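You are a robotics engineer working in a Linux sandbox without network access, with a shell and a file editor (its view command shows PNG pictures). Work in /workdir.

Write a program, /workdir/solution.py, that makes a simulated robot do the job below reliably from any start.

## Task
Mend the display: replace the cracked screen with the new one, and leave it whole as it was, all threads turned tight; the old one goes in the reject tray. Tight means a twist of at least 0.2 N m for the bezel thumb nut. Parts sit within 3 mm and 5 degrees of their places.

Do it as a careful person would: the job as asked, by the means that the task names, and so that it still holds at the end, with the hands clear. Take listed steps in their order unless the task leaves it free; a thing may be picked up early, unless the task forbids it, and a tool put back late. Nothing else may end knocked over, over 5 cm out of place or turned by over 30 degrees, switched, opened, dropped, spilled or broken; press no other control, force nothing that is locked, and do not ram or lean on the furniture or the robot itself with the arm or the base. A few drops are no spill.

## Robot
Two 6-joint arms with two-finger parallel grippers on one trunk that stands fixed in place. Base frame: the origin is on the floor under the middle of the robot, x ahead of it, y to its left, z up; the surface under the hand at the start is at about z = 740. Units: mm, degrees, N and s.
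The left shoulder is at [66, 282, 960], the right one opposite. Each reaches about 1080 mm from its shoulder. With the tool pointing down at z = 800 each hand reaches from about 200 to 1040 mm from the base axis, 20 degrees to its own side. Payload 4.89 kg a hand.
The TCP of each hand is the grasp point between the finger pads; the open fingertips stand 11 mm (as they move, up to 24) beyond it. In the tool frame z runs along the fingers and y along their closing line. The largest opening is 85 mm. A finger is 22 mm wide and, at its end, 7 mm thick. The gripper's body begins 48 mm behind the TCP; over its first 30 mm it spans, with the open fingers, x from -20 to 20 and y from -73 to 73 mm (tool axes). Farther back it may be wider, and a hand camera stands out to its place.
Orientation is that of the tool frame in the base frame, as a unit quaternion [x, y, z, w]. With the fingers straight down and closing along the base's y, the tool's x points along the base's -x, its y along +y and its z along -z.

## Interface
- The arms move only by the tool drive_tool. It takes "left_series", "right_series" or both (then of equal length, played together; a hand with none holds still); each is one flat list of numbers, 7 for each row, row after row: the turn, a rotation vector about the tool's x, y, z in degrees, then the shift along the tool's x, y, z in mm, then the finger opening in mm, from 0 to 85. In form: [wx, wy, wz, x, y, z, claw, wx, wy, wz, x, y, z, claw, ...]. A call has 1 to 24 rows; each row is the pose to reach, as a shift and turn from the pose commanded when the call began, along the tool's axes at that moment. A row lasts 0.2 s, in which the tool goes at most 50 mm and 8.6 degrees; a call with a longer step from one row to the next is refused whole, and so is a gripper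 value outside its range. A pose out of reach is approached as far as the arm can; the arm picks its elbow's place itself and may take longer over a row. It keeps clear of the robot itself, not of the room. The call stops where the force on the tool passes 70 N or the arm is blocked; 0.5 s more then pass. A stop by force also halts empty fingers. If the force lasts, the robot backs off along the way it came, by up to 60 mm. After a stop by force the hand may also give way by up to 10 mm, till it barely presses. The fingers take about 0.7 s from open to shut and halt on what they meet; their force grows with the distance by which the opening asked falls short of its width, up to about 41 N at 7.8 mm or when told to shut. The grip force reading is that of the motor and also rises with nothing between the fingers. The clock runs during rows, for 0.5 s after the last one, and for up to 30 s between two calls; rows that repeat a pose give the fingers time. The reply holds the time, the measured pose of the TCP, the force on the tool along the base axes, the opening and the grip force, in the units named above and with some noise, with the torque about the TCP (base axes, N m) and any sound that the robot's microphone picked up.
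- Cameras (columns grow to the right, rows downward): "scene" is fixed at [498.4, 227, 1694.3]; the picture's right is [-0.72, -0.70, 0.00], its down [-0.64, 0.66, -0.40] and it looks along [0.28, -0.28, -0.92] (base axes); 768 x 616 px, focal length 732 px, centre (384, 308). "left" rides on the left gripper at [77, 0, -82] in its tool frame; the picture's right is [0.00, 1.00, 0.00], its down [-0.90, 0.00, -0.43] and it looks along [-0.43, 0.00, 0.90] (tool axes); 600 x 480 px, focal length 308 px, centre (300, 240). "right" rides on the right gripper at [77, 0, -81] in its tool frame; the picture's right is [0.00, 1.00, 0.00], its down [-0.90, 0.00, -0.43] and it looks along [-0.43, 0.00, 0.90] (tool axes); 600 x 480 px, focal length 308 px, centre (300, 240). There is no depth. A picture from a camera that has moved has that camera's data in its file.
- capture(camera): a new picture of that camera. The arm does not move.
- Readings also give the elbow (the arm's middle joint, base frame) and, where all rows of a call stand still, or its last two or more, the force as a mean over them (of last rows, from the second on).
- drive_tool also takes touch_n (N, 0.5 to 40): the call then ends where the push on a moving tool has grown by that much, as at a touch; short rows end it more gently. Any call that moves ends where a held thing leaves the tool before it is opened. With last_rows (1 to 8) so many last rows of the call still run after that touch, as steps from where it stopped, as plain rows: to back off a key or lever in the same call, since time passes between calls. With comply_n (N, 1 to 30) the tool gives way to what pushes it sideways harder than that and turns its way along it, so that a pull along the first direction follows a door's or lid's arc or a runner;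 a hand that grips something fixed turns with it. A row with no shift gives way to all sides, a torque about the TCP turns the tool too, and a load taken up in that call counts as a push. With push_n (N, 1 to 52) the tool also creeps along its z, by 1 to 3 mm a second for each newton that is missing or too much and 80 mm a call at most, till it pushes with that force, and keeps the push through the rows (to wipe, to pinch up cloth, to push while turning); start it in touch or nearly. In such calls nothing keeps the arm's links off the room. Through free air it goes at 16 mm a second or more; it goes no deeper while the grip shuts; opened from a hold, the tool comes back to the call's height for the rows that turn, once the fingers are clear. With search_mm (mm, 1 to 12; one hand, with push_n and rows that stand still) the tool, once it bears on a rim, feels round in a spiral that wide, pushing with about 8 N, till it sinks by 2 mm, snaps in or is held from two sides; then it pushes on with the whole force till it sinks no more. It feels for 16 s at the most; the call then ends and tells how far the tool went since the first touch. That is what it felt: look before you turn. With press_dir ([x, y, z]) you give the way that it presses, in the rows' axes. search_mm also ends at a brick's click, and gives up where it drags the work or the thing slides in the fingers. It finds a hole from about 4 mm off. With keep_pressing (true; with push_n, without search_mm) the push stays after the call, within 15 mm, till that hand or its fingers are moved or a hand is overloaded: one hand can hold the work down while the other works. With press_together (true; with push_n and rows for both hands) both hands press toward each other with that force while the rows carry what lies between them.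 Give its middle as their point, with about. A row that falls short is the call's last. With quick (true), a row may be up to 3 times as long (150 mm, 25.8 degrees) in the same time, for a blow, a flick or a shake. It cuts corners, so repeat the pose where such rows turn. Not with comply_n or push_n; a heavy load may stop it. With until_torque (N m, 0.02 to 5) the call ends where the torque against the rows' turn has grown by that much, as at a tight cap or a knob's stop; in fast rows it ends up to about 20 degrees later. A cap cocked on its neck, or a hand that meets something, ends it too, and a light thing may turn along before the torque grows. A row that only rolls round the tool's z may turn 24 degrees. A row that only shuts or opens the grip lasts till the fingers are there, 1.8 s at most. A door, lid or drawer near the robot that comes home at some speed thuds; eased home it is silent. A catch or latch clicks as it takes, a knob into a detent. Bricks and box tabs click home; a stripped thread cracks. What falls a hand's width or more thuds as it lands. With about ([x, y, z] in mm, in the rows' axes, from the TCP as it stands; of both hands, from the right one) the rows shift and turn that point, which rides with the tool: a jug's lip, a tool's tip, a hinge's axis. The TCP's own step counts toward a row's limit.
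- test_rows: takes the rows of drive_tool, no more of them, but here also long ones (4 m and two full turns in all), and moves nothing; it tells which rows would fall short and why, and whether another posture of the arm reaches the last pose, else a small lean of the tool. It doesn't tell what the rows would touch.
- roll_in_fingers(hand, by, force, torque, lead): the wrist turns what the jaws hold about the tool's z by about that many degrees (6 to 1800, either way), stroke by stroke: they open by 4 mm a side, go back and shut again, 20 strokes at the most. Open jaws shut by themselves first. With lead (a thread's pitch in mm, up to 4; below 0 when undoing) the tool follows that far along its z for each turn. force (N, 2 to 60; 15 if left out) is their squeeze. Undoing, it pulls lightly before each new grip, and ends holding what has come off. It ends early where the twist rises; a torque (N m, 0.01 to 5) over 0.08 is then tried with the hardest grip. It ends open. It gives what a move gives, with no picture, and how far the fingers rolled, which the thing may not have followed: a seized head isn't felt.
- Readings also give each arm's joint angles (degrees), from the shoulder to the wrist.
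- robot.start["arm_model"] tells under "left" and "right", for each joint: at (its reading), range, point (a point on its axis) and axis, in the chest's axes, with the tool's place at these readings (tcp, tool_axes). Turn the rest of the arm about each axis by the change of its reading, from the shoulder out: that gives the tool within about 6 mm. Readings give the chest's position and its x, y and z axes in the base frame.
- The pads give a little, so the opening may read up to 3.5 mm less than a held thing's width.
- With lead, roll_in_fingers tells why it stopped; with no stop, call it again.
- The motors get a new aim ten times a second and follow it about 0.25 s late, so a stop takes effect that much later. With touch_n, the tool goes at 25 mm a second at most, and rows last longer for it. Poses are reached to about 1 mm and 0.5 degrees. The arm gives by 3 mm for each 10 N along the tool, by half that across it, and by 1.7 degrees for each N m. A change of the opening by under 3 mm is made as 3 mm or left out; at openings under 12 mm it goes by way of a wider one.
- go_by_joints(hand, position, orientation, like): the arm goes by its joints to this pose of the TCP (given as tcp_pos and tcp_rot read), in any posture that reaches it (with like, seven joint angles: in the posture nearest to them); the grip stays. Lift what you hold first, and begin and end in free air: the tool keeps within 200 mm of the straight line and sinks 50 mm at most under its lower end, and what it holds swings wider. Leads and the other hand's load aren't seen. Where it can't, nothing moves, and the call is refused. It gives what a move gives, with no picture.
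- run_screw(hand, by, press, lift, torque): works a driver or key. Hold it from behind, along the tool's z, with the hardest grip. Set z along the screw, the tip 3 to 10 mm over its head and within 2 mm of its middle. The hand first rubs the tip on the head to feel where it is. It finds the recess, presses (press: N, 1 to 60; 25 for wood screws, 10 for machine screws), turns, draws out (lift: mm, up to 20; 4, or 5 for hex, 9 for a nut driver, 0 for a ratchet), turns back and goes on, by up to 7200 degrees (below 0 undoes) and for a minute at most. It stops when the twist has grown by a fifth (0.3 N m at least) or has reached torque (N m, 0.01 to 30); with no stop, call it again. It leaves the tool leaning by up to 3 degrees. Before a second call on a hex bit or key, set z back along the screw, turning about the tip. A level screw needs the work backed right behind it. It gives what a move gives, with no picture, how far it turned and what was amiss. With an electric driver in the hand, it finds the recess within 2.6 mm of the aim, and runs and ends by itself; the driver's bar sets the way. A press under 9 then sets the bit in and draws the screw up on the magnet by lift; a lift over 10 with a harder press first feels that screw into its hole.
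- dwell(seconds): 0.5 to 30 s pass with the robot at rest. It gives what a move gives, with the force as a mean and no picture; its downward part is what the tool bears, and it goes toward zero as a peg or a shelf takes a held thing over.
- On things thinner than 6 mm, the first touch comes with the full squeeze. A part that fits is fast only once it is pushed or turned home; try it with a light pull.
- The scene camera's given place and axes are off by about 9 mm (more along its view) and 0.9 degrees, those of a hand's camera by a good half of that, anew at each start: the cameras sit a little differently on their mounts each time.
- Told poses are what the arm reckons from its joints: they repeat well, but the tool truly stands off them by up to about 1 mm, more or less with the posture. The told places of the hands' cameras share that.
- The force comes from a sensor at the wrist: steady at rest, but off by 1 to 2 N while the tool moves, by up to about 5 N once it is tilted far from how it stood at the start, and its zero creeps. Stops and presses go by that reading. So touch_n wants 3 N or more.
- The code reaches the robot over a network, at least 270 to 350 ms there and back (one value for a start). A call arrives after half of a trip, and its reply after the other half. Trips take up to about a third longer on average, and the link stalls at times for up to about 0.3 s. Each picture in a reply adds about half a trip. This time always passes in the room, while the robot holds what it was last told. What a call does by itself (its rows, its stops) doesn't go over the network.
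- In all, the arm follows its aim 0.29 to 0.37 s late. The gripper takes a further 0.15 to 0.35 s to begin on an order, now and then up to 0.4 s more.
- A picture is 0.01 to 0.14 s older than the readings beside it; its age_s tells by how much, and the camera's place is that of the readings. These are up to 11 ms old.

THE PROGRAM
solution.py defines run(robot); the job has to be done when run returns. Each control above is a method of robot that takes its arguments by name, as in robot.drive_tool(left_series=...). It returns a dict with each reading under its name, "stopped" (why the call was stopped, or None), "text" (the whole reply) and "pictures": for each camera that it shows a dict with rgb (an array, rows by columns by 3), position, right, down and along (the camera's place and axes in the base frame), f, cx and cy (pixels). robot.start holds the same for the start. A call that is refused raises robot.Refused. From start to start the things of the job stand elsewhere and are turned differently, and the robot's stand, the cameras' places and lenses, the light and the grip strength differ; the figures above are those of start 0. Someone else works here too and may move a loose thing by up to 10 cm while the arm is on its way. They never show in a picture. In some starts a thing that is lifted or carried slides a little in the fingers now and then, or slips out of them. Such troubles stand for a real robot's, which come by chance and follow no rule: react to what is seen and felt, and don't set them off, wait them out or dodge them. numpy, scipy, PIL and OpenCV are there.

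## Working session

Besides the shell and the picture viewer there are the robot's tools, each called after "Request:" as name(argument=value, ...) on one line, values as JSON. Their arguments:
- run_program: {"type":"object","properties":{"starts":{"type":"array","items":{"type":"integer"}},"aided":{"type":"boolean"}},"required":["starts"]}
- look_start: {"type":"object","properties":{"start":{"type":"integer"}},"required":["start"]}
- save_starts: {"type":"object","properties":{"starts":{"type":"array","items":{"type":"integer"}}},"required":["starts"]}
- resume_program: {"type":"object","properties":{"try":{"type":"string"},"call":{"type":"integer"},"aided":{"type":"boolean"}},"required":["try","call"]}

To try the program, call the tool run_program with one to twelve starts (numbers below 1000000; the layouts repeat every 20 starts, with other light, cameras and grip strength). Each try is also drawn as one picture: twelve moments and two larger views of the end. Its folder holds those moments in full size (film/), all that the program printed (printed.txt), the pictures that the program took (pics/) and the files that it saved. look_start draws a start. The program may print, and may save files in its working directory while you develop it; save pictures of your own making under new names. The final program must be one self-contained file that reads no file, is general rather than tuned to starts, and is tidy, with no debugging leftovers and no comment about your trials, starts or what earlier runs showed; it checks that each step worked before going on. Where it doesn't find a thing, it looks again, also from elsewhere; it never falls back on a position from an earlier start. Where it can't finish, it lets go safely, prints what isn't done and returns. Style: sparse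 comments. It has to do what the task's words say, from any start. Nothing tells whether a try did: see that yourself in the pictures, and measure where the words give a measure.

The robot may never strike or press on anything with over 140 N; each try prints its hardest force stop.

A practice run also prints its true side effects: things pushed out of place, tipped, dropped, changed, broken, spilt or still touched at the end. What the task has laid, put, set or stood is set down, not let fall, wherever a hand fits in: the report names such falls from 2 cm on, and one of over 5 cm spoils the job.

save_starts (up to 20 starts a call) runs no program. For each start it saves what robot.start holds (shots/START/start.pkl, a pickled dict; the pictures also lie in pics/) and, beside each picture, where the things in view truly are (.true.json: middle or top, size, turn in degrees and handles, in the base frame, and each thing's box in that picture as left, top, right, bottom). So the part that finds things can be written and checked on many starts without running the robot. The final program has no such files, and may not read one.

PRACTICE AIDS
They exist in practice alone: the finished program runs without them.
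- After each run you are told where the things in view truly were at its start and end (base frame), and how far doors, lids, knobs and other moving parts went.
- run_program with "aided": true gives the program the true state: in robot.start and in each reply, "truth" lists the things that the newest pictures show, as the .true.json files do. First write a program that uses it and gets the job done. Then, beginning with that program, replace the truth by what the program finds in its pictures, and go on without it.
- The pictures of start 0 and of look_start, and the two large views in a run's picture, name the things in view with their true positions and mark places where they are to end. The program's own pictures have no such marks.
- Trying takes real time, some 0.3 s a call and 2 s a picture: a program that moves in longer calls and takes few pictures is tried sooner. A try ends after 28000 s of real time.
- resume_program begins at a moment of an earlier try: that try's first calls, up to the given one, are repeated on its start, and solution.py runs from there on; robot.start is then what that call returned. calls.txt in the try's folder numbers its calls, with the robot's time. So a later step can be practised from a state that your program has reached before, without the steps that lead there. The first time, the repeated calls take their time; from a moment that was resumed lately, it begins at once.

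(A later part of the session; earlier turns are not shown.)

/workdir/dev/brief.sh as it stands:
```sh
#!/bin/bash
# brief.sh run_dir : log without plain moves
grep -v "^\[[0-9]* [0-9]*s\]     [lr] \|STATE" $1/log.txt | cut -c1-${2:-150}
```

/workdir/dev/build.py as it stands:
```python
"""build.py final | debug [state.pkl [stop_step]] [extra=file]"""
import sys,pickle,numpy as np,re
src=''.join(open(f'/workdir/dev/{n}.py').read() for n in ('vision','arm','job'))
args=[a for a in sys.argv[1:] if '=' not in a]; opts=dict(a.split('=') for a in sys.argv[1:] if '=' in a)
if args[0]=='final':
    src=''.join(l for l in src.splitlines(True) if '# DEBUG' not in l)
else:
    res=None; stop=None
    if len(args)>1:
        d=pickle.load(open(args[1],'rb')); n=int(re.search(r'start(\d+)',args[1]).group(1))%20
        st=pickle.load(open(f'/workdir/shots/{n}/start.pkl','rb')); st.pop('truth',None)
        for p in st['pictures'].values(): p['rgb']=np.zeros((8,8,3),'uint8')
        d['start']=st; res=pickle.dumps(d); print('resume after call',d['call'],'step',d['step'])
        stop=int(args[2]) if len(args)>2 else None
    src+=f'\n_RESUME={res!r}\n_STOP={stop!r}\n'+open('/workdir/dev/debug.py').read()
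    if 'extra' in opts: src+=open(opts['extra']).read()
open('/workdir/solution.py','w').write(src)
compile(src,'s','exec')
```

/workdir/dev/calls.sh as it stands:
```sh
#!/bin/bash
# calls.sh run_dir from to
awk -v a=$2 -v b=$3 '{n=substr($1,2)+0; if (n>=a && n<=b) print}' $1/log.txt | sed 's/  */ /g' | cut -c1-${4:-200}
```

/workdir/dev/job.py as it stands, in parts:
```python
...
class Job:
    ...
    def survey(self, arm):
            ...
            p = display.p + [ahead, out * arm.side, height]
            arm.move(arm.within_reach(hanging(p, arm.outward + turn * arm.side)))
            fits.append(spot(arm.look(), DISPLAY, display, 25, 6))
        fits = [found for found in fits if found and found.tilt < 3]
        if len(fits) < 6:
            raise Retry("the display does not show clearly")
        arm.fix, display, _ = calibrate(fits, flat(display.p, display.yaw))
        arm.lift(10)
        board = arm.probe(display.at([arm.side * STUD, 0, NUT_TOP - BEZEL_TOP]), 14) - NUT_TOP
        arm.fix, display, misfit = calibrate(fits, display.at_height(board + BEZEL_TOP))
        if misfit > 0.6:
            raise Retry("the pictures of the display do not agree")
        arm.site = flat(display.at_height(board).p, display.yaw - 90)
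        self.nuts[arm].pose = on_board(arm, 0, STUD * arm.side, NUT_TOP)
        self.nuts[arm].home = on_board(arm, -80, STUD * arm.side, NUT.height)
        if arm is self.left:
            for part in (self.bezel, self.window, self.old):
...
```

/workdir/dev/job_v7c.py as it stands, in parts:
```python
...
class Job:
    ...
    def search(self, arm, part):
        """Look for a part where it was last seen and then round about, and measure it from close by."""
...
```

```bash
cd /workdir; dev/brief.sh runs/030_start112 170 | grep -n -B22 -A14 "missed the left nut"; echo ======; dev/calls.sh runs/030_start161 0 48 210
```

```text
230-[468 1012s]   level bezel [747.6 326.8 800.5] yaw 89.90 tilt 0.00 sup 0.85
231-[468 1012s]   spot bezel held [747.6 326.8 800.5] yaw 89.90 tilt 0.00 sup 0.85  TRUE [748.0, 327.0, 792.0] yaw -90.0 tilt 0 z [783.0, 801.0]
232-[468 1012s]   grip [0.31 0.08 7.3 ] [ 0.37  0.3  -0.07]
233-[470 1017s]   lowered: above by 0.52
234-[475 1025s]   spot housing #1 [663.0 74.3 767.6] yaw 89.84 tilt 0.00 sup 0.86  TRUE [663.0, 74.0, 774.0] yaw -90.0 tilt 0 z [750.0, 798.0] 
235-[477 1028s]   spot bezel #1 [747.9 326.1 776.0] yaw 89.86 tilt 0.26 sup 0.95  TRUE [748.0, 326.0, 767.0] yaw -90.0 tilt 0 z [759.0, 776.0] 
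236-[477 1028s]   level bezel [747.9 326.1 775.6] yaw 89.85 tilt 0.00 sup 0.77
237-[486 1045s]   level bezel NOT LEVEL
238-[486 1045s]   spot bezel held [748.5 326.0 801.2] yaw 89.89 tilt 0.26 sup 0.86  TRUE [749.0, 326.0, 793.0] yaw -90.0 tilt 0 z [784.0, 801.0]
239-[486 1045s]   grip [-0.24  0.07  7.24] [ 0.   -0.29 -0.07]
240-[488 1051s]   level bezel [662.8 292.3 822.6] yaw 89.86 tilt 0.00 sup 0.83
241-[488 1051s]   spot bezel held [662.8 292.3 822.6] yaw 89.86 tilt 0.00 sup 0.83  TRUE [663.0, 292.0, 814.0] yaw -90.0 tilt 0 z [806.0, 823.0]
242-[488 1051s]   grip [-0.03  0.02  7.24] [ 0.11 -0.09 -0.03]
243-[491 1062s]   level bezel [663.2 74.2 822.0] yaw 89.87 tilt 0.00 sup 0.85
244-[491 1062s]   spot bezel held [663.2 74.2 822.0] yaw 89.87 tilt 0.00 sup 0.85  TRUE [664.0, 74.0, 814.0] yaw -90.0 tilt 0 z [805.0, 822.0]
245-[491 1062s]   grip [-0.01 -0.02  7.24] [ 0.12 -0.09 -0.04]
246-[493 1069s]   lowered: above by 0.38
247-[498 1076s]   lies_at bezel True  TRUE [664.0, 74.0, 777.0] yaw -90.0 tilt 0 z [769.0, 786.0]
248-[498 1076s] STEP left screw_on
249-[500 1078s]   spot stud #4 [663.2 158.3 797.6] yaw 89.96 tilt 0.00 sup 0.86  
250-[502 1081s]   spot nut #1 [582.2 160.3 771.0] yaw 89.84 tilt 0.11 sup 1.00  TRUE [582.0, 160.0, 760.0] yaw 177.0 tilt 0 z [750.0, 770.0] 
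251-[502 1081s]   level nut [582.2 160.1 769.6] yaw 89.83 tilt 0.00 sup 1.00
252:[507 1092s] RETRY the fingers missed the left nut
253-[512 1100s]   spot stud #1 [663.5 158.2 797.6] yaw 89.96 tilt 0.00 sup 1.00  
254-[518 1108s]   spot tumbled 3 [638.1 165.5 755.5] yaw 268.53 tilt 85.62 sup 0.41 lead -26 c [638.64 175.44 754.7 ]  TRUE [593.0, 85.0, 760.0] yaw 174.0 tilt 0 z [750.0, 77
255-[518 1108s]   spot tumbled 3 [607.3 105.4 793.1] yaw 331.98 tilt 84.05 sup 0.34 lead -51 c [598.4  109.73 792.06]  TRUE [593.0, 85.0, 760.0] yaw 174.0 tilt 0 z [750.0, 77
256-[518 1108s]   spot tumbled 3 [636.5 120.4 760.0] yaw 0.08 tilt 90.78 sup 0.24 lead -103 c [646.52 120.48 760.14]  TRUE [593.0, 85.0, 760.0] yaw 174.0 tilt 0 z [750.0, 770
257-[520 1119s]   spot tumbled 1 [691.8 183.9 742.9] yaw 269.90 tilt 100.89 sup 0.80 lead 100 c [691.73 174.12 744.81]  TRUE [593.0, 85.0, 760.0] yaw 174.0 tilt 0 z [750.0, 7
258-[520 1119s]   spot tumbled 1 [592.4 84.1 769.2] yaw 359.99 tilt 1.50 sup 0.92 lead 94 c [592.46  84.39 759.22]  TRUE [593.0, 85.0, 760.0] yaw 174.0 tilt 0 z [750.0, 770.0
259-[520 1119s]   spot tumbled 1 [631.9 174.7 796.2] yaw 269.65 tilt 78.23 sup 0.74 lead 73 c [631.98 184.46 794.19]  TRUE [593.0, 85.0, 760.0] yaw 174.0 tilt 0 z [750.0, 770
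260-[526 1136s]   spot tumbled 3 [670.3 181.3 795.5] yaw 270.00 tilt 57.22 sup 0.41 lead 3 c [670.3  189.69 790.1 ]  TRUE [593.0, 85.0, 760.0] yaw 174.0 tilt 0 z [750.0, 770.
261-[526 1136s]   spot tumbled 3 [648.1 170.2 760.6] yaw 270.01 tilt 60.36 sup 0.37 lead -2 c [648.15 178.92 755.61]  TRUE [593.0, 85.0, 760.0] yaw 174.0 tilt 0 z [750.0, 770
262-[526 1136s]   spot tumbled 3 [640.2 185.0 756.0] yaw 270.31 tilt 99.73 sup 0.41 lead -30 c [640.3  175.1  757.68]  TRUE [593.0, 85.0, 760.0] yaw 174.0 tilt 0 z [750.0, 77
263-[528 1149s]   spot tumbled 1 [588.0 94.8 780.8] yaw 359.99 tilt 2.19 sup 0.76 lead 68 c [588.42  94.84 770.77]  TRUE [593.0, 85.0, 760.0] yaw 174.0 tilt 0 z [750.0, 770.0
264-[528 1149s]   spot tumbled 1 [653.4 156.4 760.8] yaw 0.94 tilt 59.46 sup 0.71 lead 59 c [644.85 157.59 755.76]  TRUE [593.0, 85.0, 760.0] yaw 174.0 tilt 0 z [750.0, 770.0
265-[528 1149s]   spot tumbled 1 [642.2 176.6 765.8] yaw 329.28 tilt 55.94 sup 0.64 lead 55 c [634.19 178.83 760.21]  TRUE [593.0, 85.0, 760.0] yaw 174.0 tilt 0 z [750.0, 770
266-[534 1165s]   spot tumbled 3 [592.4 84.5 770.2] yaw 0.01 tilt 1.30 sup 0.86 lead 230 c [592.61  84.44 760.23]  TRUE [593.0, 85.0, 760.0] yaw 174.0 tilt 0 z [750.0, 770.0]
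======
[0 0s] STEP left survey
[0 0s] STATE 0
[1 5s] l 14 claw 85 tcp [807.7 10.2 916.2] err [-0.3 0.2 0.2] h 90.1 tilt 0.3 F [ 0.04 -0.19 0.39] M [-0.02 -0.08 0. ] open 85.3 
[2 5s] spot display #2 [811.4 -21.0 798.1] yaw 90.78 tilt 0.71 sup 0.69 TRUE [813.0, -25.0, 777.0] yaw -90.0 tilt 0 z [769.0, 786.0] 
[3 10s] l 20 claw 85 tcp [810.9 -16.9 879.1] err [-0.03 0.08 0.4 ] h 246.4 tilt 0.1 F [0.1 0.2 0.3] M [-0.03 0.01 0. ] open 85.3 
[4 12s] l 5 claw 85 tcp [811.6 -20.9 873.1] err [0.22 0.13 0. ] h 269.7 tilt 0.1 F [-0.1 0.24 0.18] M [-0.04 -0.02 -0.01] open 85.3 
[5 12s] spot display #2 [815.4 -29.2 800.7] yaw 90.80 tilt 1.00 sup 0.76 TRUE [813.0, -25.0, 777.0] yaw -90.0 tilt 0 z [769.0, 786.0] 
[6 17s] l 14 claw 85 tcp [821.7 -56. 882.8] err [-0.09 -0.32 -0.3 ] h 180.1 tilt 0.3 F [-0.21 0.38 -0.18] M [-0.04 0. -0.01] open 85.3 
[7 17s] spot display #2 [808.8 -27.6 800.2] yaw 90.80 tilt 0.19 sup 0.74 TRUE [813.0, -25.0, 777.0] yaw -90.0 tilt 0 z [769.0, 786.0] 
[8 19s] l 5 claw 85 tcp [846.5 38.9 883.7] err [ 0.12 -0.07 0.6 ] h 180.1 tilt 0.3 F [-0.04 0.11 -0.16] M [ 0.04 -0.06 -0.01] open 85.3 
[9 19s] spot display #2 [809.8 -28.0 801.1] yaw 90.63 tilt 0.77 sup 0.86 TRUE [813.0, -25.0, 777.0] yaw -90.0 tilt 0 z [769.0, 786.0] 
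[10 24s] l 14 claw 85 tcp [811.6 43.8 908.5] err [ 0.22 -0.17 0.4 ] h 90.1 tilt 0.3 F [ 0.17 0.1 -0.29] M [ 0.03 0.04 -0.01] open 85.3 
[11 24s] spot display #1 [811.8 -21.2 799.6] yaw 90.84 tilt 0.18 sup 0.70 TRUE [813.0, -25.0, 777.0] yaw -90.0 tilt 0 z [769.0, 786.0] 
[12 26s] l 5 claw 85 tcp [756.8 -10.8 887.7] err [ 0.42 0.23 -0.4 ] h 89.7 tilt 0.0 F [-0.14 0.03 -0.09] M [-0.02 0.01 -0.01] open 85.3 
[13 26s] spot display #1 [811.7 -20.3 799.5] yaw 90.66 tilt 0.19 sup 0.68 TRUE [813.0, -25.0, 777.0] yaw -90.0 tilt 0 z [769.0, 786.0] 
[14 28s] l 4 claw 85 tcp [811.2 -20.8 868.3] err [-0.18 0.23 0.2 ] h 89.8 tilt 0.0 F [-0.22 0.07 0.26] M [ 0.04 -0.11 0.01] open 85.3 
[15 28s] spot display #1 [811.1 -20.9 800.4] yaw 90.78 tilt 0.22 sup 0.72 TRUE [813.0, -25.0, 777.0] yaw -90.0 tilt 0 z [769.0, 786.0] 
[15 28s] calib [ 2.66 1.82 3.9 -0.31 -0.16 0.74] [813.3 -25.2 798.1] yaw 90.03 tilt 0.20 0.26
[16 31s] l 3 claw 85 tcp [811.1 -21. 878.3] err [-0.25 -0.02 0.16] h 89.8 tilt 0.0 F [-0.23 0.09 -0.39] M [ 0.04 0. -0.02] open 85.3 
[17 33s] l 5 claw 0 tcp [813.1 59. 878. ] err [-0.06 0.16 -0.14] h 90.1 tilt 0.2 F [-0.3 0.11 -0.35] M [ 0.06 -0.05 -0.02] open 0.0 
[18 38s] l 20 {'touch_n': 4} claw 0 tcp [812.9 58.9 839.4] err [-0.26 0.05 0.04] h 90.0 tilt 0.2 F [0. 0.1 0.5] M [-0.01 0. -0.01] open 0.0 
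[19 40s] l 6 {'touch_n': 4} claw 0 tcp [812.9 58.7 829.7] err [-0.26 -0.14 1.96] h 90.0 tilt 0.2 F [-0.8 0.8 4.3] M [-0.02 0.07 0. ] open 0.0 
[19 40s] RETRY the fingers did not feel the nut
[20 42s] l 1 claw 12.0 tcp [812.9 58.7 830.1] err [-0.26 -0.14 2.36] h 90.0 tilt 0.2 F [-0.08 0.28 1.29] M [-0.04 0.01 0.01] open 11.9 
[21 44s] l 5 claw 12.0 tcp [812.7 58.7 852.5] err [-0.46 -0.14 -0.24] h 90.0 tilt 0.2 F [-0.09 -0.08 -0.26] M [ 0. -0.01 -0.01] open 11.9 
[22 46s] l 5 claw 85 tcp [807.8 9.8 915.7] err [-0.2 -0.2 -0.3] h 90.1 tilt 0.4 F [-0.31 0.23 0.07] M [-0.04 0. -0.01] open 85.3 
[23 46s] spot display #2 [813.5 -25.4 795.9] yaw 89.87 tilt 0.43 sup 0.69 TRUE [813.0, -25.0, 777.0] yaw -90.0 tilt 0 z [769.0, 786.0] 
[24 52s] l 20 claw 85 tcp [813.1 -20.6 876.6] err [ 0.32 0.18 -0.15] h 246.5 tilt 0.3 F [-0.4 0.3 0.2] M [-0.06 -0.05 -0.01] open 85.3 
[25 54s] l 5 claw 85 tcp [813.7 -25.5 871.5] err [ 0.2 -0.11 0.63] h 270.1 tilt 0.2 F [-0.27 0.44 0.38] M [-0.07 -0.01 0. ] open 85.3 
[26 54s] spot display #1 [813.7 -25.0 798.2] yaw 89.88 tilt 0.57 sup 0.74 TRUE [813.0, -25.0, 777.0] yaw -90.0 tilt 0 z [769.0, 786.0] 
[27 58s] l 14 claw 85 tcp [821.2 -58.2 881.4] err [ 0.34 -0.18 0.53] h 180.2 tilt 0.1 F [-0.32 0.55 0.02] M [-0.08 -0.05 -0.01] open 85.3 
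[28 58s] spot display #1 [813.7 -25.3 798.3] yaw 89.91 tilt 0.23 sup 0.78 TRUE [813.0, -25.0, 777.0] yaw -90.0 tilt 0 z [769.0, 786.0] 
[29 61s] l 5 claw 85 tcp [848.4 35.1 881.4] err [-0.1 0.49 0.53] h 180.2 tilt 0.1 F [-0.18 0.2 -0.16] M [ 0.07 -0.08 -0.01] open 85.3 
[30 61s] spot display #1 [813.5 -25.0 798.4] yaw 89.74 tilt 0.59 sup 0.89 TRUE [813.0, -25.0, 777.0] yaw -90.0 tilt 0 z [769.0, 786.0] 
[31 65s] l 14 claw 85 tcp [813.6 39.4 905.6] err [ 0.1 -0.21 -0.27] h 89.9 tilt 0.1 F [-0.07 -0.03 -0.15] M [ 0.05 -0.03 0. ] open 85.3 
[32 65s] spot display #1 [813.5 -25.4 797.6] yaw 89.92 tilt 0.16 sup 0.72 TRUE [813.0, -25.0, 777.0] yaw -90.0 tilt 0 z [769.0, 786.0] 
[33 68s] l 5 claw 85 tcp [758.1 -15.2 886.3] err [-0.4 0.19 0.43] h 89.9 tilt 0.1 F [-0.18 0.27 0.08] M [-0.08 0.01 0. ] open 85.3 
[34 68s] spot display #1 [813.6 -25.0 797.8] yaw 89.79 tilt 0.31 sup 0.64 TRUE [813.0, -25.0, 777.0] yaw -90.0 tilt 0 z [769.0, 786.0] 
[35 70s] l 4 claw 85 tcp [813.2 -25.4 865.2] err [-0.3 -0.01 -0.67] h 89.9 tilt 0.0 F [-0.18 -0.05 0.52] M [-0.02 -0.07 0.01] open 85.3 
[36 70s] spot display #1 [813.5 -24.8 798.0] yaw 89.85 tilt 0.35 sup 0.73 TRUE [813.0, -25.0, 777.0] yaw -90.0 tilt 0 z [769.0, 786.0] 
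[36 70s] calib [ 2.6 0.88 5.95 -0.3 -0.11 0.73] [813.6 -25.0 795.9] yaw 89.89 tilt 0.18 0.26
[37 72s] l 3 claw 85 tcp [813.5 -25.8 875.8] err [ 0.06 -0.41 0.07] h 89.9 tilt 0.2 F [-0.26 0.12 -0.44] M [-0.03 0. -0.01] open 85.3 
[38 74s] l 5 claw 0 tcp [813.4 59.2 875.4] err [-0.34 0.17 -0.33] h 89.9 tilt 0.2 F [-0.54 0.16 0.11] M [ 0.07 -0.1 -0.01] open 0.0 
[39 79s] l 20 {'touch_n': 4} claw 0 tcp [814.1 59.3 837.6] err [0.37 0.26 0.5 ] h 89.9 tilt 0.2 F [-0.3 0.1 0.7] M [-0.01 -0.06 0.01] open 0.0 
[40 81s] l 6 {'touch_n': 4} claw 0 tcp [814.2 59. 829.6] err [ 0.46 -0.03 0. ] h 89.9 tilt 0.2 F [-0.1 0.1 1.4] M [ 0. -0.02 0. ] open 0.0 stopped in row 6 (left hand): the force on the tool changed by as much 
[41 83s] l 3 claw 0 tcp [814.2 59. 829.6] err [ 0.46 -0.03 1. ] h 89.9 tilt 0.2 F [-0.52 0.17 2.77] M [ 0.07 -0.08 -0.01] open 0.0 
[42 84s] l 3 claw 0 tcp [813.8 59.3 840.9] err [0.06 0.27 0.3 ] h 89.9 tilt 0.2 F [-0.46 0.23 -0.18] M [-0.07 -0.04 -0.01] open 0.0 
[42 84s] calib [ 2.61 -3.45 14.97 -0.3 -0.11 0.73] [813.7 -25.0 785.9] yaw 89.89 tilt 0.26 0.25
[42 84s] STEP right survey
[42 84s] STATE 1
[43 89s] l 14 claw 85 tcp [644.3 304.5 950.3] err [ 0. -0.85 0.42] h 180.3 tilt 0.3 F [-0.36 0.19 0.14] M [ 0.02 -0.04 0.01] open 85.3 
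[44 92s] r 14 claw 85 tcp [813.3 -25.4 915.7] err [-0.36 -0.42 -0.18] h 269.9 tilt 0.3 F [ 0.01 -0.12 0.45] M [ 0.08 -0.08 -0.01] open 85.3 
[45 92s] spot display #1 [812.0 -27.2 783.2] yaw 89.63 tilt 0.52 sup 0.81 TRUE [813.0, -25.0, 777.0] yaw -90.0 tilt 0 z [769.0, 786.0] 
[46 98s] r 20 claw 85 tcp [811.9 -27.5 865.4] err [-0.34 -0.56 -0.3 ] h 113.6 tilt 0.2 F [-0.1 -0.6 0.8] M [0.09 0.02 0.02] open 85.3 
[47 100s] r 5 claw 85 tcp [812.1 -27.5 858.2] err [ 0.06 -0.27 0.02] h 90.2 tilt 0.2 F [-0.45 -0.12 0.73] M [ 0.03 -0.09 0.02] open 85.3 
[48 100s] spot display #1 [815.3 -21.8 783.0] yaw 89.59 tilt 0.84 sup 0.89 TRUE [813.0, -25.0, 777.0] yaw -90.0 tilt 0 z [769.0, 786.0] 
```

```bash
cd /workdir; python - <<'E'
import glob,re,numpy as np
out={}
for f in sorted(glob.glob('runs/*_start*/log.txt')):
    n=int(re.search(r'start(\d+)',f).group(1))
    L=[l for l in open(f) if ' calib ' in l]
    z=[]
    for l in L:
        m=re.findall(r'\[([^\]]*)\]',l)
        try: z.append((float(m[2].split()[2]),[float(v) for v in m[1].split()]))
        except Exception as e: pass
    if len(z)>=4: out[n]=z
errs=[]
for n,z in sorted(out.items()):
    e=[round(z[i][0]-z[-1][0],1) for i in range(len(z))]
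    print(n,e,[round(q[1][2],1) for q in z])
    errs+= [e[0],e[-2]]
errs=np.array(errs);print(errs.std(),errs.min(),errs.max(),errs.mean())
E
grep -n "def calibrate" -A32 dev/vision.py
```

```text
0 [-3.9, -0.1, -5.3, 0.0] [0.5, -2.9, -2.7, -7.5]
1 [-0.8, -0.6, 0.7, 0.0] [0.3, 0.1, -2.8, -2.1]
2 [-9.0, -0.6, 6.7, 0.0] [-0.9, -8.5, 1.0, 7.0]
3 [-1.4, -0.6, 5.6, 0.0] [1.6, 0.9, -0.1, 4.9]
4 [-1.3, 0.1, -3.6, 0.0] [2.7, 1.5, -0.8, -4.1]
5 [9.8, 1.2, -4.5, 0.0] [0.0, 7.8, -0.1, -4.1]
6 [-4.3, -0.2, 4.0, 0.0] [-1.7, -5.5, -4.0, -0.4]
7 [-3.1, -1.4, 8.3, 0.0] [-1.7, -3.2, 0.8, 8.3]
8 [-3.8, 0.2, -2.6, 0.0] [-1.9, -5.5, -0.4, -2.8]
9 [1.0, 0.2, -1.1, 0.0] [0.4, 1.2, -1.7, -2.7]
10 [-6.2, 0.1, -1.9, 0.0] [-1.9, -7.6, -0.5, -2.3]
11 [1.2, 0.0, -5.2, 0.0] [-0.1, 1.1, -0.1, -4.8]
12 [-9.0, 0.0, -1.3, 0.0] [-2.2, -10.3, -1.4, -2.6]
13 [-7.0, 0.5, -3.0, 0.0] [0.7, -6.1, -1.1, -3.8]
14 [4.6, 0.3, -1.9, 0.0] [2.3, 6.2, -0.3, -2.0]
15 [-3.9, -0.4, 0.9, 0.0] [2.3, -0.9, -0.9, -0.0]
16 [-6.2, 0.9, -1.0, 0.0] [-3.5, -9.8, -1.3, -2.2]
17 [-2.0, 0.4, 5.1, 0.0] [-0.0, -2.2, 0.7, 5.3]
18 [-2.1, 0.1, -0.5, 0.0] [0.0, -1.9, 0.3, -0.2]
19 [-1.3, -0.8, -10.5, 0.0] [-4.9, -5.3, -4.2, -13.7]
20 [-2.6, 0.3, -13.1, 0.0] [-0.8, -3.5, -5.5, -17.2]
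29 [1.0, -0.2, 0.8, 0.0] [1.0, 2.1, 0.0, 0.7]
30 [-4.2, 0.5, 4.7, 0.0] [-0.5, -4.7, -0.7, 3.6]
100 [-12.6, -1.7, -4.9, 0.0] [-3.5, -13.3, 0.5, -3.9]
101 [-8.6, -0.8, 3.5, 0.0] [-2.0, -9.1, 0.3, 3.5]
102 [0.1, -0.5, -2.2, 0.0] [2.3, 2.8, 0.3, -1.6]
103 [3.2, -0.7, 1.6, 0.0] [-0.3, 3.2, 1.8, 3.2]
104 [-7.3, 0.0, -7.1, 0.0] [-1.5, -8.2, -2.9, -9.3]
105 [-7.6, -0.5, -2.4, 0.0] [0.2, -6.3, 0.3, -1.9]
106 [3.9, 0.1, -5.9, 0.0] [1.8, 5.2, 0.3, -5.0]
107 [-7.6, -0.1, -2.7, 0.0] [-1.6, -8.3, -1.7, -4.1]
108 [-1.6, -0.2, -0.7, 0.0] [-1.0, -2.2, -2.2, -2.9]
109 [-8.8, 0.2, 5.1, 0.0] [0.8, -7.3, -0.1, 4.5]
110 [4.9, 1.3, -7.0, 0.0] [-0.1, 3.2, -0.7, -7.0]
111 [-10.3, -0.4, -4.8, 0.0] [-2.2, -11.1, -3.1, -7.4]
112 [-5.3, -1.0, 3.0, 0.0] [-0.1, -4.0, -2.6, 0.1]
113 [-8.5, -0.7, -4.5, 0.0] [0.7, -6.3, 1.2, -2.9]
114 [5.8, -0.4, -6.4, 0.0] [-1.9, 3.7, -4.0, -9.7]
115 [-6.0, 0.1, 6.3, 0.0] [0.0, -5.4, 2.6, 8.3]
116 [-8.6, -0.3, 10.9, 0.0] [-1.1, -8.6, 4.0, 13.9]
117 [6.0, 0.2, 2.4, 0.0] [-3.0, 2.2, 0.8, 3.0]
118 [-3.6, -0.9, 0.8, 0.0] [-0.5, -2.9, -0.2, 0.5]
119 [-0.4, 0.3, -4.8, 0.0] [1.8, 1.2, -2.6, -6.9]
120 [-1.6, -0.5, 2.5, 0.0] [-0.7, -1.7, 0.8, 3.1]
121 [-5.1, -0.4, 10.1, 0.0] [0.4, -3.8, 0.5, 9.6]
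122 [-4.4, -0.6, -6.9, 0.0] [-4.9, -8.3, 0.0, -6.2]
129 [-0.5, -0.7, 3.3, 0.0] [0.0, 0.2, 2.5, 5.5]
134 [-8.9, 1.1, 6.3, 0.0] [-1.5, -10.5, 2.8, 8.5]
141 [9.7, 0.3, -1.1, 0.0] [4.7, 13.2, 2.0, 1.1]
149 [2.1, 0.6, -5.1, 0.0] [0.5, 1.9, 0.3, -4.3]
154 [-12.3, 0.4, 5.9, 0.0] [-0.9, -12.4, 0.2, 5.6]
161 [12.3, 10.1, 0.1, -2.6, 0.0] [3.9, 6.0, 15.0, 1.1, -1.2]
169 [5.5, 0.2, 0.2, 0.0] [1.3, 6.1, -0.2, 0.0]
174 [5.1, -0.3, -6.9, 0.0] [-1.6, 3.3, -1.0, -7.2]
181 [-8.1, -0.1, -4.1, 0.0] [-1.1, -8.3, -2.6, -6.3]
189 [-7.7, -0.6, -8.2, 0.0] [0.3, -6.1, 1.2, -6.2]
194 [5.0, 0.2, -0.8, 0.0] [0.6, 5.0, 0.9, 0.2]
214 [-5.2, 0.2, 3.2, 0.0] [-0.4, -5.3, 0.8, 3.7]
234 [-9.7, 1.0, -1.1, 0.0] [-3.7, -13.3, 0.2, -0.8]
5.454040826116935 -13.1 12.3 -1.6525423728813562
492:def calibrate(fits, guess):
493-    """The camera correction with which all fits of one part agree, and the part's pose."""
494-    slack = np.array([20, 20, 0.01, 0.1, 0.1, 5, 8, 8, 8, 1.5, 1.5, 1.5])
495-
496-    def cost(x):
497-        r = [misses(f.view, guess.nudged(x[:6]), f.edges, f.view.told.nudged(x[6:])) for f in fits]
498-        return np.r_[softened(np.concatenate(r), scale), x / slack]
499-
500-    x = np.zeros(12)
501-    for scale in (20, 0.6):
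502-        x = least_squares(cost, x, x_scale=np.minimum(slack, 1)).x
503-    return x[6:], guess.nudged(x[:6]), np.median(np.abs(cost(x)))
504-
505-
506-def crack_share(view, screen):
507-    """The share of a screen's face that thin bright lines cover."""
508-    face = view.from_above(screen, (52, 14), 0.5)
509-    seen = cv2.erode(face["seen"], np.ones((9, 9))) > 0
510-    ridges = cv2.morphologyEx(face["grey"], cv2.MORPH_TOPHAT, np.ones((7, 7)))
511-    return ((ridges > 25) & seen).sum() / max(seen.sum(), 1)
```

```bash
cd /workdir; sed -i 's/NUT_TOP - BEZEL_TOP\]), 14) - NUT_TOP/NUT_TOP - BEZEL_TOP]), 24) - NUT_TOP/' dev/job.py; grep -n "arm.probe" dev/job.py; python dev/build.py final; dev/brief.sh runs/030_start115 175 | grep -n "RETRY\|STEP" | head -40; dev/brief.sh runs/030_start115 175 | tail -42
```

```text
111:        board = arm.probe(display.at([arm.side * STUD, 0, NUT_TOP - BEZEL_TOP]), 24) - NUT_TOP
519:        nut.gap = arm.probe(seat.raised(nut.gap).p, 8) - seat.p[2]
1:[0 0s] STEP left survey
11:[20 42s] STEP right survey
21:[42 89s] STEP right remove_nut
29:[84 191s] RETRY the right nut slipped out of the fingers
49:[149 374s] STEP left remove_nut
56:[191 477s] RETRY the left nut slipped out of the fingers
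99:[242 665s] RETRY the left nut is not to be seen
136:[278 815s] RETRY the left nut is not to be seen
179:[326 1003s] RETRY the left nut is not to be seen
200:[353 1104s] RETRY the fingers met something beside the left nut
247:[415 1308s] RETRY the left nut is not to be seen
253:[424 1343s] RETRY the fingers met something beside the left nut
259:[434 1371s] RETRY the fingers met something beside the left nut
265:[445 1402s] RETRY the fingers met something beside the left nut
271:[454 1430s] RETRY the fingers met something beside the left nut
277:[465 1462s] RETRY the fingers met something beside the left nut
283:[475 1491s] RETRY the fingers met something beside the left nut
289:[485 1519s] RETRY the fingers met something beside the left nut
295:[494 1544s] RETRY the fingers met something beside the left nut
[432 1356s]   spot tumbled 3 [926.8 299.4 740.8] yaw 180.00 tilt 179.63 sup 0.71 lead 200 c [926.79 299.39 750.81]  TRUE [927.0, 300.0, 750.0] yaw -159.0 tilt 180 z [740.0, 76
[432 1356s]   spot tumbled 3 [975.3 288.8 747.1] yaw 241.03 tilt 103.47 sup 0.40 lead -38 c [970.78 280.17 749.42]  TRUE [927.0, 300.0, 750.0] yaw -159.0 tilt 180 z [740.0, 76
[432 1356s]   spot tumbled 3 [905.3 295.2 757.7] yaw 206.69 tilt 89.54 sup 0.38 lead -71 c [914.45 299.21 757.66]  TRUE [927.0, 300.0, 750.0] yaw -159.0 tilt 180 z [740.0, 760
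[432 1356s]   level nut NOT LEVEL
[432 1356s] TURN left nut [926.8 299.4 740.8] yaw 180.00 tilt 179.63 sup 0.71 misses 3
[434 1371s] RETRY the fingers met something beside the left nut
[441 1379s]   spot tumbled 3 [927.0 299.5 741.0] yaw 180.00 tilt 179.34 sup 0.74 lead 202 c [926.88 299.38 751.03]  TRUE [927.0, 300.0, 750.0] yaw -159.0 tilt 180 z [740.0, 76
[441 1379s]   spot tumbled 3 [965.9 271.6 753.1] yaw 242.45 tilt 78.09 sup 0.44 lead 13 c [970.09 280.49 751.05]  TRUE [927.0, 300.0, 750.0] yaw -159.0 tilt 180 z [740.0, 760.
[441 1379s]   spot tumbled 3 [988.3 285.6 798.2] yaw 119.95 tilt 50.04 sup 0.29 lead -125 c [991.62 278.69 791.77]  TRUE [927.0, 300.0, 750.0] yaw -159.0 tilt 180 z [740.0, 76
[441 1379s]   level nut NOT LEVEL
[441 1379s] TURN left nut [927.0 299.5 741.0] yaw 180.00 tilt 179.34 sup 0.74 misses 4
[445 1402s] RETRY the fingers met something beside the left nut
[452 1412s]   spot tumbled 3 [926.8 299.5 741.0] yaw 180.00 tilt 179.42 sup 0.74 lead 220 c [926.8  299.4  750.96]  TRUE [927.0, 300.0, 750.0] yaw -159.0 tilt 180 z [740.0, 76
[452 1412s]   spot tumbled 3 [975.3 288.8 747.5] yaw 241.00 tilt 103.84 sup 0.41 lead -31 c [970.7  280.25 749.93]  TRUE [927.0, 300.0, 750.0] yaw -159.0 tilt 180 z [740.0, 76
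[452 1412s]   spot tumbled 3 [860.9 286.6 770.4] yaw 269.90 tilt 58.39 sup 0.22 lead -122 c [860.75 295.09 765.12]  TRUE [927.0, 300.0, 750.0] yaw -159.0 tilt 180 z [740.0, 76
[452 1412s]   level nut NOT LEVEL
[452 1412s] TURN left nut [926.8 299.5 741.0] yaw 180.00 tilt 179.42 sup 0.74 misses 5
[454 1430s] RETRY the fingers met something beside the left nut
[461 1441s]   spot tumbled 3 [927.0 299.2 740.8] yaw 180.00 tilt 179.13 sup 0.69 lead 185 c [926.88 299.24 750.83]  TRUE [927.0, 300.0, 750.0] yaw -159.0 tilt 180 z [740.0, 76
[461 1441s]   spot tumbled 3 [966.1 271.3 752.8] yaw 242.50 tilt 78.07 sup 0.45 lead 5 c [970.27 280.18 750.76]  TRUE [927.0, 300.0, 750.0] yaw -159.0 tilt 180 z [740.0, 760.0
[461 1441s]   spot tumbled 3 [905.3 294.5 758.4] yaw 206.94 tilt 89.17 sup 0.36 lead -93 c [914.42 298.59 758.29]  TRUE [927.0, 300.0, 750.0] yaw -159.0 tilt 180 z [740.0, 760
[461 1441s]   level nut NOT LEVEL
[461 1441s] TURN left nut [927.0 299.2 740.8] yaw 180.00 tilt 179.13 sup 0.69 misses 6
[465 1462s] RETRY the fingers met something beside the left nut
[472 1471s]   spot tumbled 3 [927.0 299.5 741.1] yaw 180.00 tilt 179.19 sup 0.72 lead 202 c [926.87 299.44 751.14]  TRUE [927.0, 300.0, 750.0] yaw -159.0 tilt 180 z [740.0, 76
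[472 1471s]   spot tumbled 3 [965.9 271.9 753.5] yaw 242.15 tilt 78.73 sup 0.40 lead -24 c [970.18 280.79 751.59]  TRUE [927.0, 300.0, 750.0] yaw -159.0 tilt 180 z [740.0, 760
[472 1471s]   spot tumbled 3 [914.4 325.0 801.2] yaw 180.24 tilt 87.70 sup 0.24 lead -129 c [924.38 325.12 800.78]  TRUE [927.0, 300.0, 750.0] yaw -159.0 tilt 180 z [740.0, 76
[472 1471s]   level nut NOT LEVEL
[472 1471s] TURN left nut [927.0 299.5 741.1] yaw 180.00 tilt 179.19 sup 0.72 misses 7
[475 1491s] RETRY the fingers met something beside the left nut
[483 1504s]   spot tumbled 3 [927.1 299.3 740.8] yaw 180.00 tilt 179.33 sup 0.73 lead 204 c [926.97 299.26 750.81]  TRUE [927.0, 300.0, 750.0] yaw -159.0 tilt 180 z [740.0, 76
[483 1504s]   spot tumbled 3 [975.5 289.1 749.3] yaw 240.96 tilt 103.59 sup 0.43 lead -20 c [970.91 280.54 751.66]  TRUE [927.0, 300.0, 750.0] yaw -159.0 tilt 180 z [740.0, 76
[483 1504s]   spot tumbled 3 [924.4 258.8 756.8] yaw 35.57 tilt 37.22 sup 0.20 lead -135 c [922.91 252.94 748.81]  TRUE [927.0, 300.0, 750.0] yaw -159.0 tilt 180 z [740.0, 760
[483 1504s]   level nut NOT LEVEL
[483 1504s] TURN left nut [927.1 299.3 740.8] yaw 180.00 tilt 179.33 sup 0.73 misses 8
[485 1519s] RETRY the fingers met something beside the left nut
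[492 1528s]   spot tumbled 3 [927.3 299.0 741.1] yaw 180.01 tilt 178.30 sup 0.72 lead 206 c [927.05 299.05 751.14]  TRUE [927.0, 300.0, 750.0] yaw -159.0 tilt 180 z [740.0, 76
[492 1528s]   spot tumbled 3 [975.4 288.4 747.2] yaw 241.00 tilt 103.65 sup 0.43 lead -22 c [970.84 279.82 749.55]  TRUE [927.0, 300.0, 750.0] yaw -159.0 tilt 180 z [740.0, 76
[492 1528s]   spot tumbled 3 [925.0 262.5 757.7] yaw 34.46 tilt 38.50 sup 0.27 lead -128 c [922.79 256.62 749.88]  TRUE [927.0, 300.0, 750.0] yaw -159.0 tilt 180 z [740.0, 760
[492 1528s]   level nut NOT LEVEL
[492 1528s] TURN left nut [927.3 299.0 741.1] yaw 180.01 tilt 178.30 sup 0.72 misses 9
[494 1544s] RETRY the fingers met something beside the left nut
```

View /workdir/runs/030_start115/film.png

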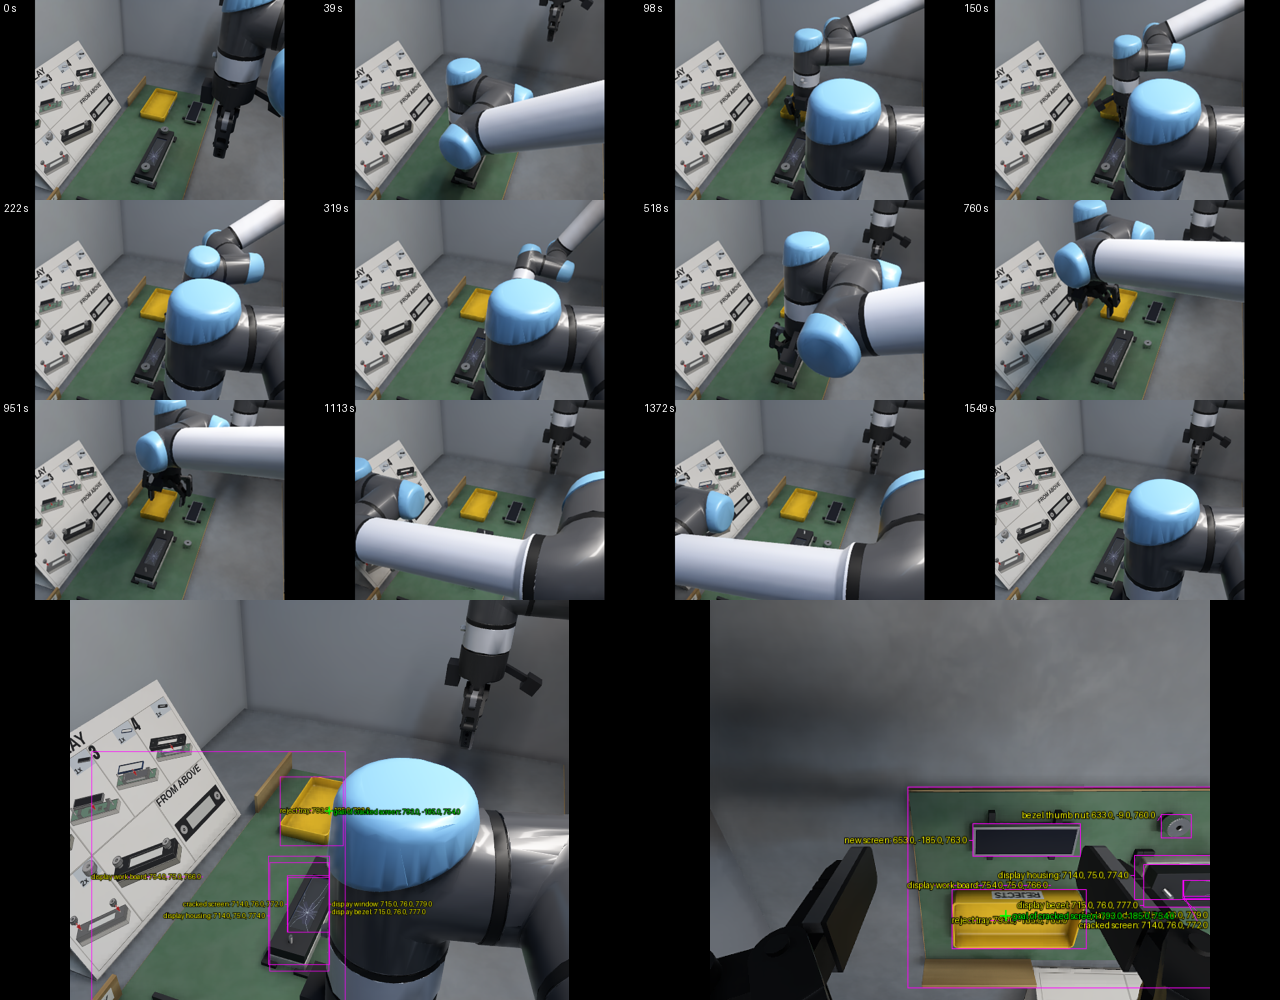

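```bash
cd /workdir; dev/calls.sh runs/030_start115 350 353 220| grep -v spot; dev/calls.sh runs/030_start115 422 424 220 | grep -v spot;  dev/calls.sh runs/030_start115 432 434 220| grep -v spot; dev/calls.sh runs/030_start115 441 445 220| grep -v spot; dev/calls.sh runs/030_start115 452 454 220| grep -v spot; ls runs/030_start115/fit_04[2-5]*; dev/calls.sh runs/030_start115 186 193 220
```

```text
[350 1085s] level nut NOT LEVEL
[350 1085s] TURN left nut [926.6 299.7 742.2] yaw 180.00 tilt 179.78 sup 0.68 misses 1
[351 1100s] l 20 claw 40 tcp [931.8 299.9 835.9] err [ 0.7 -0.17 -0.19] h 246.3 tilt 0.1 F [0.4 0.5 0. ] M [-0.12 0.08 0. ] open 40.0 
[352 1102s] l 5 claw 40 tcp [927.1 296.1 836.3] err [ 0.49 -0.58 0.22] h 269.5 tilt 0.1 F [-0.04 0.26 -0.09] M [-0.09 0. 0. ] open 40.0 
[353 1104s] l 8 {'touch_n': 5} claw 40 tcp [927.1 296. 814.8] err [ 0.45 -0.63 -0. ] h 269.5 tilt 0.3 F [-0.4 0.1 0.9] M [-0.08 0.04 0.01] open 40.0 stopped in row 7 (left hand): the force on the tool changed by as much 
[353 1104s] RETRY the fingers met something beside the left nut
[422 1339s] l 20 claw 40 tcp [931.7 296.5 836.6] err [ 0.58 -0.51 0.51] h 246.6 tilt 0.2 F [ 0. 0.9 -0.4] M [-0.16 0.03 -0.02] open 39.7 
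[423 1341s] l 5 claw 40 tcp [927.6 296.1 836.5] err [ 0.58 -0.06 0.42] h 269.8 tilt 0.3 F [-0.03 0.46 -0.61] M [-0.14 0.04 -0.02] open 39.7 
[424 1343s] l 7 {'touch_n': 5} claw 40 tcp [927.4 296.3 815. ] err [ 0.34 0.14 -0. ] h 269.8 tilt 0.4 F [-0.4 0.2 1.3] M [-0.06 0. 0. ] open 39.7 stopped in row 7 (left hand): the force on the tool changed by as much as 
[424 1343s] RETRY the fingers met something beside the left nut
[432 1356s] level nut NOT LEVEL
[432 1356s] TURN left nut [926.8 299.4 740.8] yaw 180.00 tilt 179.63 sup 0.71 misses 3
[433 1368s] l 3 claw 40 tcp [927. 302.4 835.8] err [ 0.2 -0.01 -0.28] h 90.1 tilt 0.3 F [-0.02 0.3 -0.63] M [-0.08 0.01 -0.02] open 39.7 
[434 1371s] l 7 {'touch_n': 5} claw 40 tcp [927.1 302.3 815. ] err [ 0.28 -0.11 -0. ] h 90.1 tilt 0.3 F [-0.6 0.5 0.7] M [-0.13 0.02 -0.02] open 40.0 stopped in row 7 (left hand): the force on the tool changed by as much
[434 1371s] RETRY the fingers met something beside the left nut
[441 1379s] level nut NOT LEVEL
[441 1379s] TURN left nut [927.0 299.5 741.0] yaw 180.00 tilt 179.34 sup 0.74 misses 4
[442 1395s] l 14 claw 40 tcp [924.6 299.1 835.8] err [ 0.69 -0.31 -0.28] h 179.7 tilt 0.3 F [ 0.22 0.51 -0.6 ] M [-0.11 0.07 -0.02] open 40.0 
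[443 1397s] l 7 {'touch_n': 5} claw 40 tcp [924.2 299. 803.3] err [ 0.29 -0.41 0.39] h 179.7 tilt 0.3 F [0. 0.2 0.3] M [-0.07 0.02 0. ] open 40.0 
[444 1400s] l 10 {'touch_n': 5} claw 40 tcp [924.1 299.3 776.2] err [ 0.19 -0.11 1.29] h 179.8 tilt 0.4 F [-0.9 0.3 2.1] M [-0.05 0.03 0.02] open 40.0 
[445 1402s] l 3 claw 32 tcp [924.3 299.8 776.9] err [0.39 0.39 1.99] h 179.8 tilt 0.2 F [-0.96 1.51 3.43] M [-0.05 0.01 -0.02] open 32.5 
[445 1402s] RETRY the fingers met something beside the left nut
[452 1412s] level nut NOT LEVEL
[452 1412s] TURN left nut [926.8 299.5 741.0] yaw 180.00 tilt 179.42 sup 0.74 misses 5
[453 1428s] l 19 claw 40 tcp [924.9 296.9 836.4] err [ 0.23 -0.42 0.32] h 225.0 tilt 0.2 F [ 0.04 0.53 -0.23] M [-0.08 0.07 -0.02] open 40.0 
[454 1430s] l 7 {'touch_n': 5} claw 40 tcp [925.3 296.9 814.7] err [ 0.61 -0.39 -0. ] h 225.0 tilt 0.3 F [-0.3 0.5 1. ] M [-0.08 0.03 -0.01] open 40.0 stopped in row 7 (left hand): the force on the tool changed by as muc
[454 1430s] RETRY the fingers met something beside the left nut
runs/030_start115/fit_0421_086.jpg
runs/030_start115/fit_0432_087.jpg
runs/030_start115/fit_0441_088.jpg
runs/030_start115/fit_0452_089.jpg
[186 470s] l 6 claw 0 tcp [712.4 157.9 831.2] err [ 0.25 -0.24 0.41] h 334.1 tilt 0.1 F [ 0.27 0.42 -0.78] M [-0.06 0.06 -0.01] open 26.1 
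[187 472s] l 3 claw 0 tcp [712.4 157.9 831.1] err [ 0.25 -0.24 0.31] h 334.1 tilt 0.2 F [ 0.31 0.43 -0.77] M [-0.12 0.1 -0.01] open 26.1 
[188 474s] l 3 claw 0 tcp [712.5 157.8 835.9] err [ 0.35 -0.34 0.28] h 334.1 tilt 0.2 F [ 0.35 0.29 -0.68] M [-0.06 0.06 -0.01] open 26.1 
[189 474s] spot nut held [712.5 157.8 826.4] yaw 334.09 tilt 0.04 TRUE [713.0, 159.0, 815.0] yaw 60.0 tilt 0 z [805.0, 825.0]
[189 474s] grip [-0. 0. 9.53] [-0. 0. 0.]
[190 476s] l 2 {'touch_n': 6} claw 0 tcp [707.8 158.3 834.4] err [0.28 0.15 0.05] h 318.4 tilt 0.1 F [ 0.8 0.3 -0.6] M [-0.07 0.14 0. ] open 26.1 
[190 476s] DROP left nut [-5. 84. 75.]
[191 477s] l 1 claw 30 tcp [707.9 158.3 834.5] err [0.38 0.15 0.15] h 318.4 tilt 0.1 F [ 0.68 0.38 -0.35] M [-0.08 0.2 0. ] open 30.4 
[191 477s] LOST [707.9 158.3 834.5] 30.4 None
[191 477s] RETRY the left nut slipped out of the fingers
[192 479s] l 1 claw 42.4 tcp [707.9 158.3 834.4] err [0.38 0.15 0.05] h 318.4 tilt 0.1 F [ 0.7 0.34 -0.24] M [-0.07 0.11 -0.01] open 42.3 
[193 481s] l 5 claw 42.4 tcp [708. 158.2 859.5] err [0.48 0.04 0.15] h 318.4 tilt 0.1 F [ 0.17 0.39 -0.49] M [-0.08 0.1 0. ] open 42.3 
```

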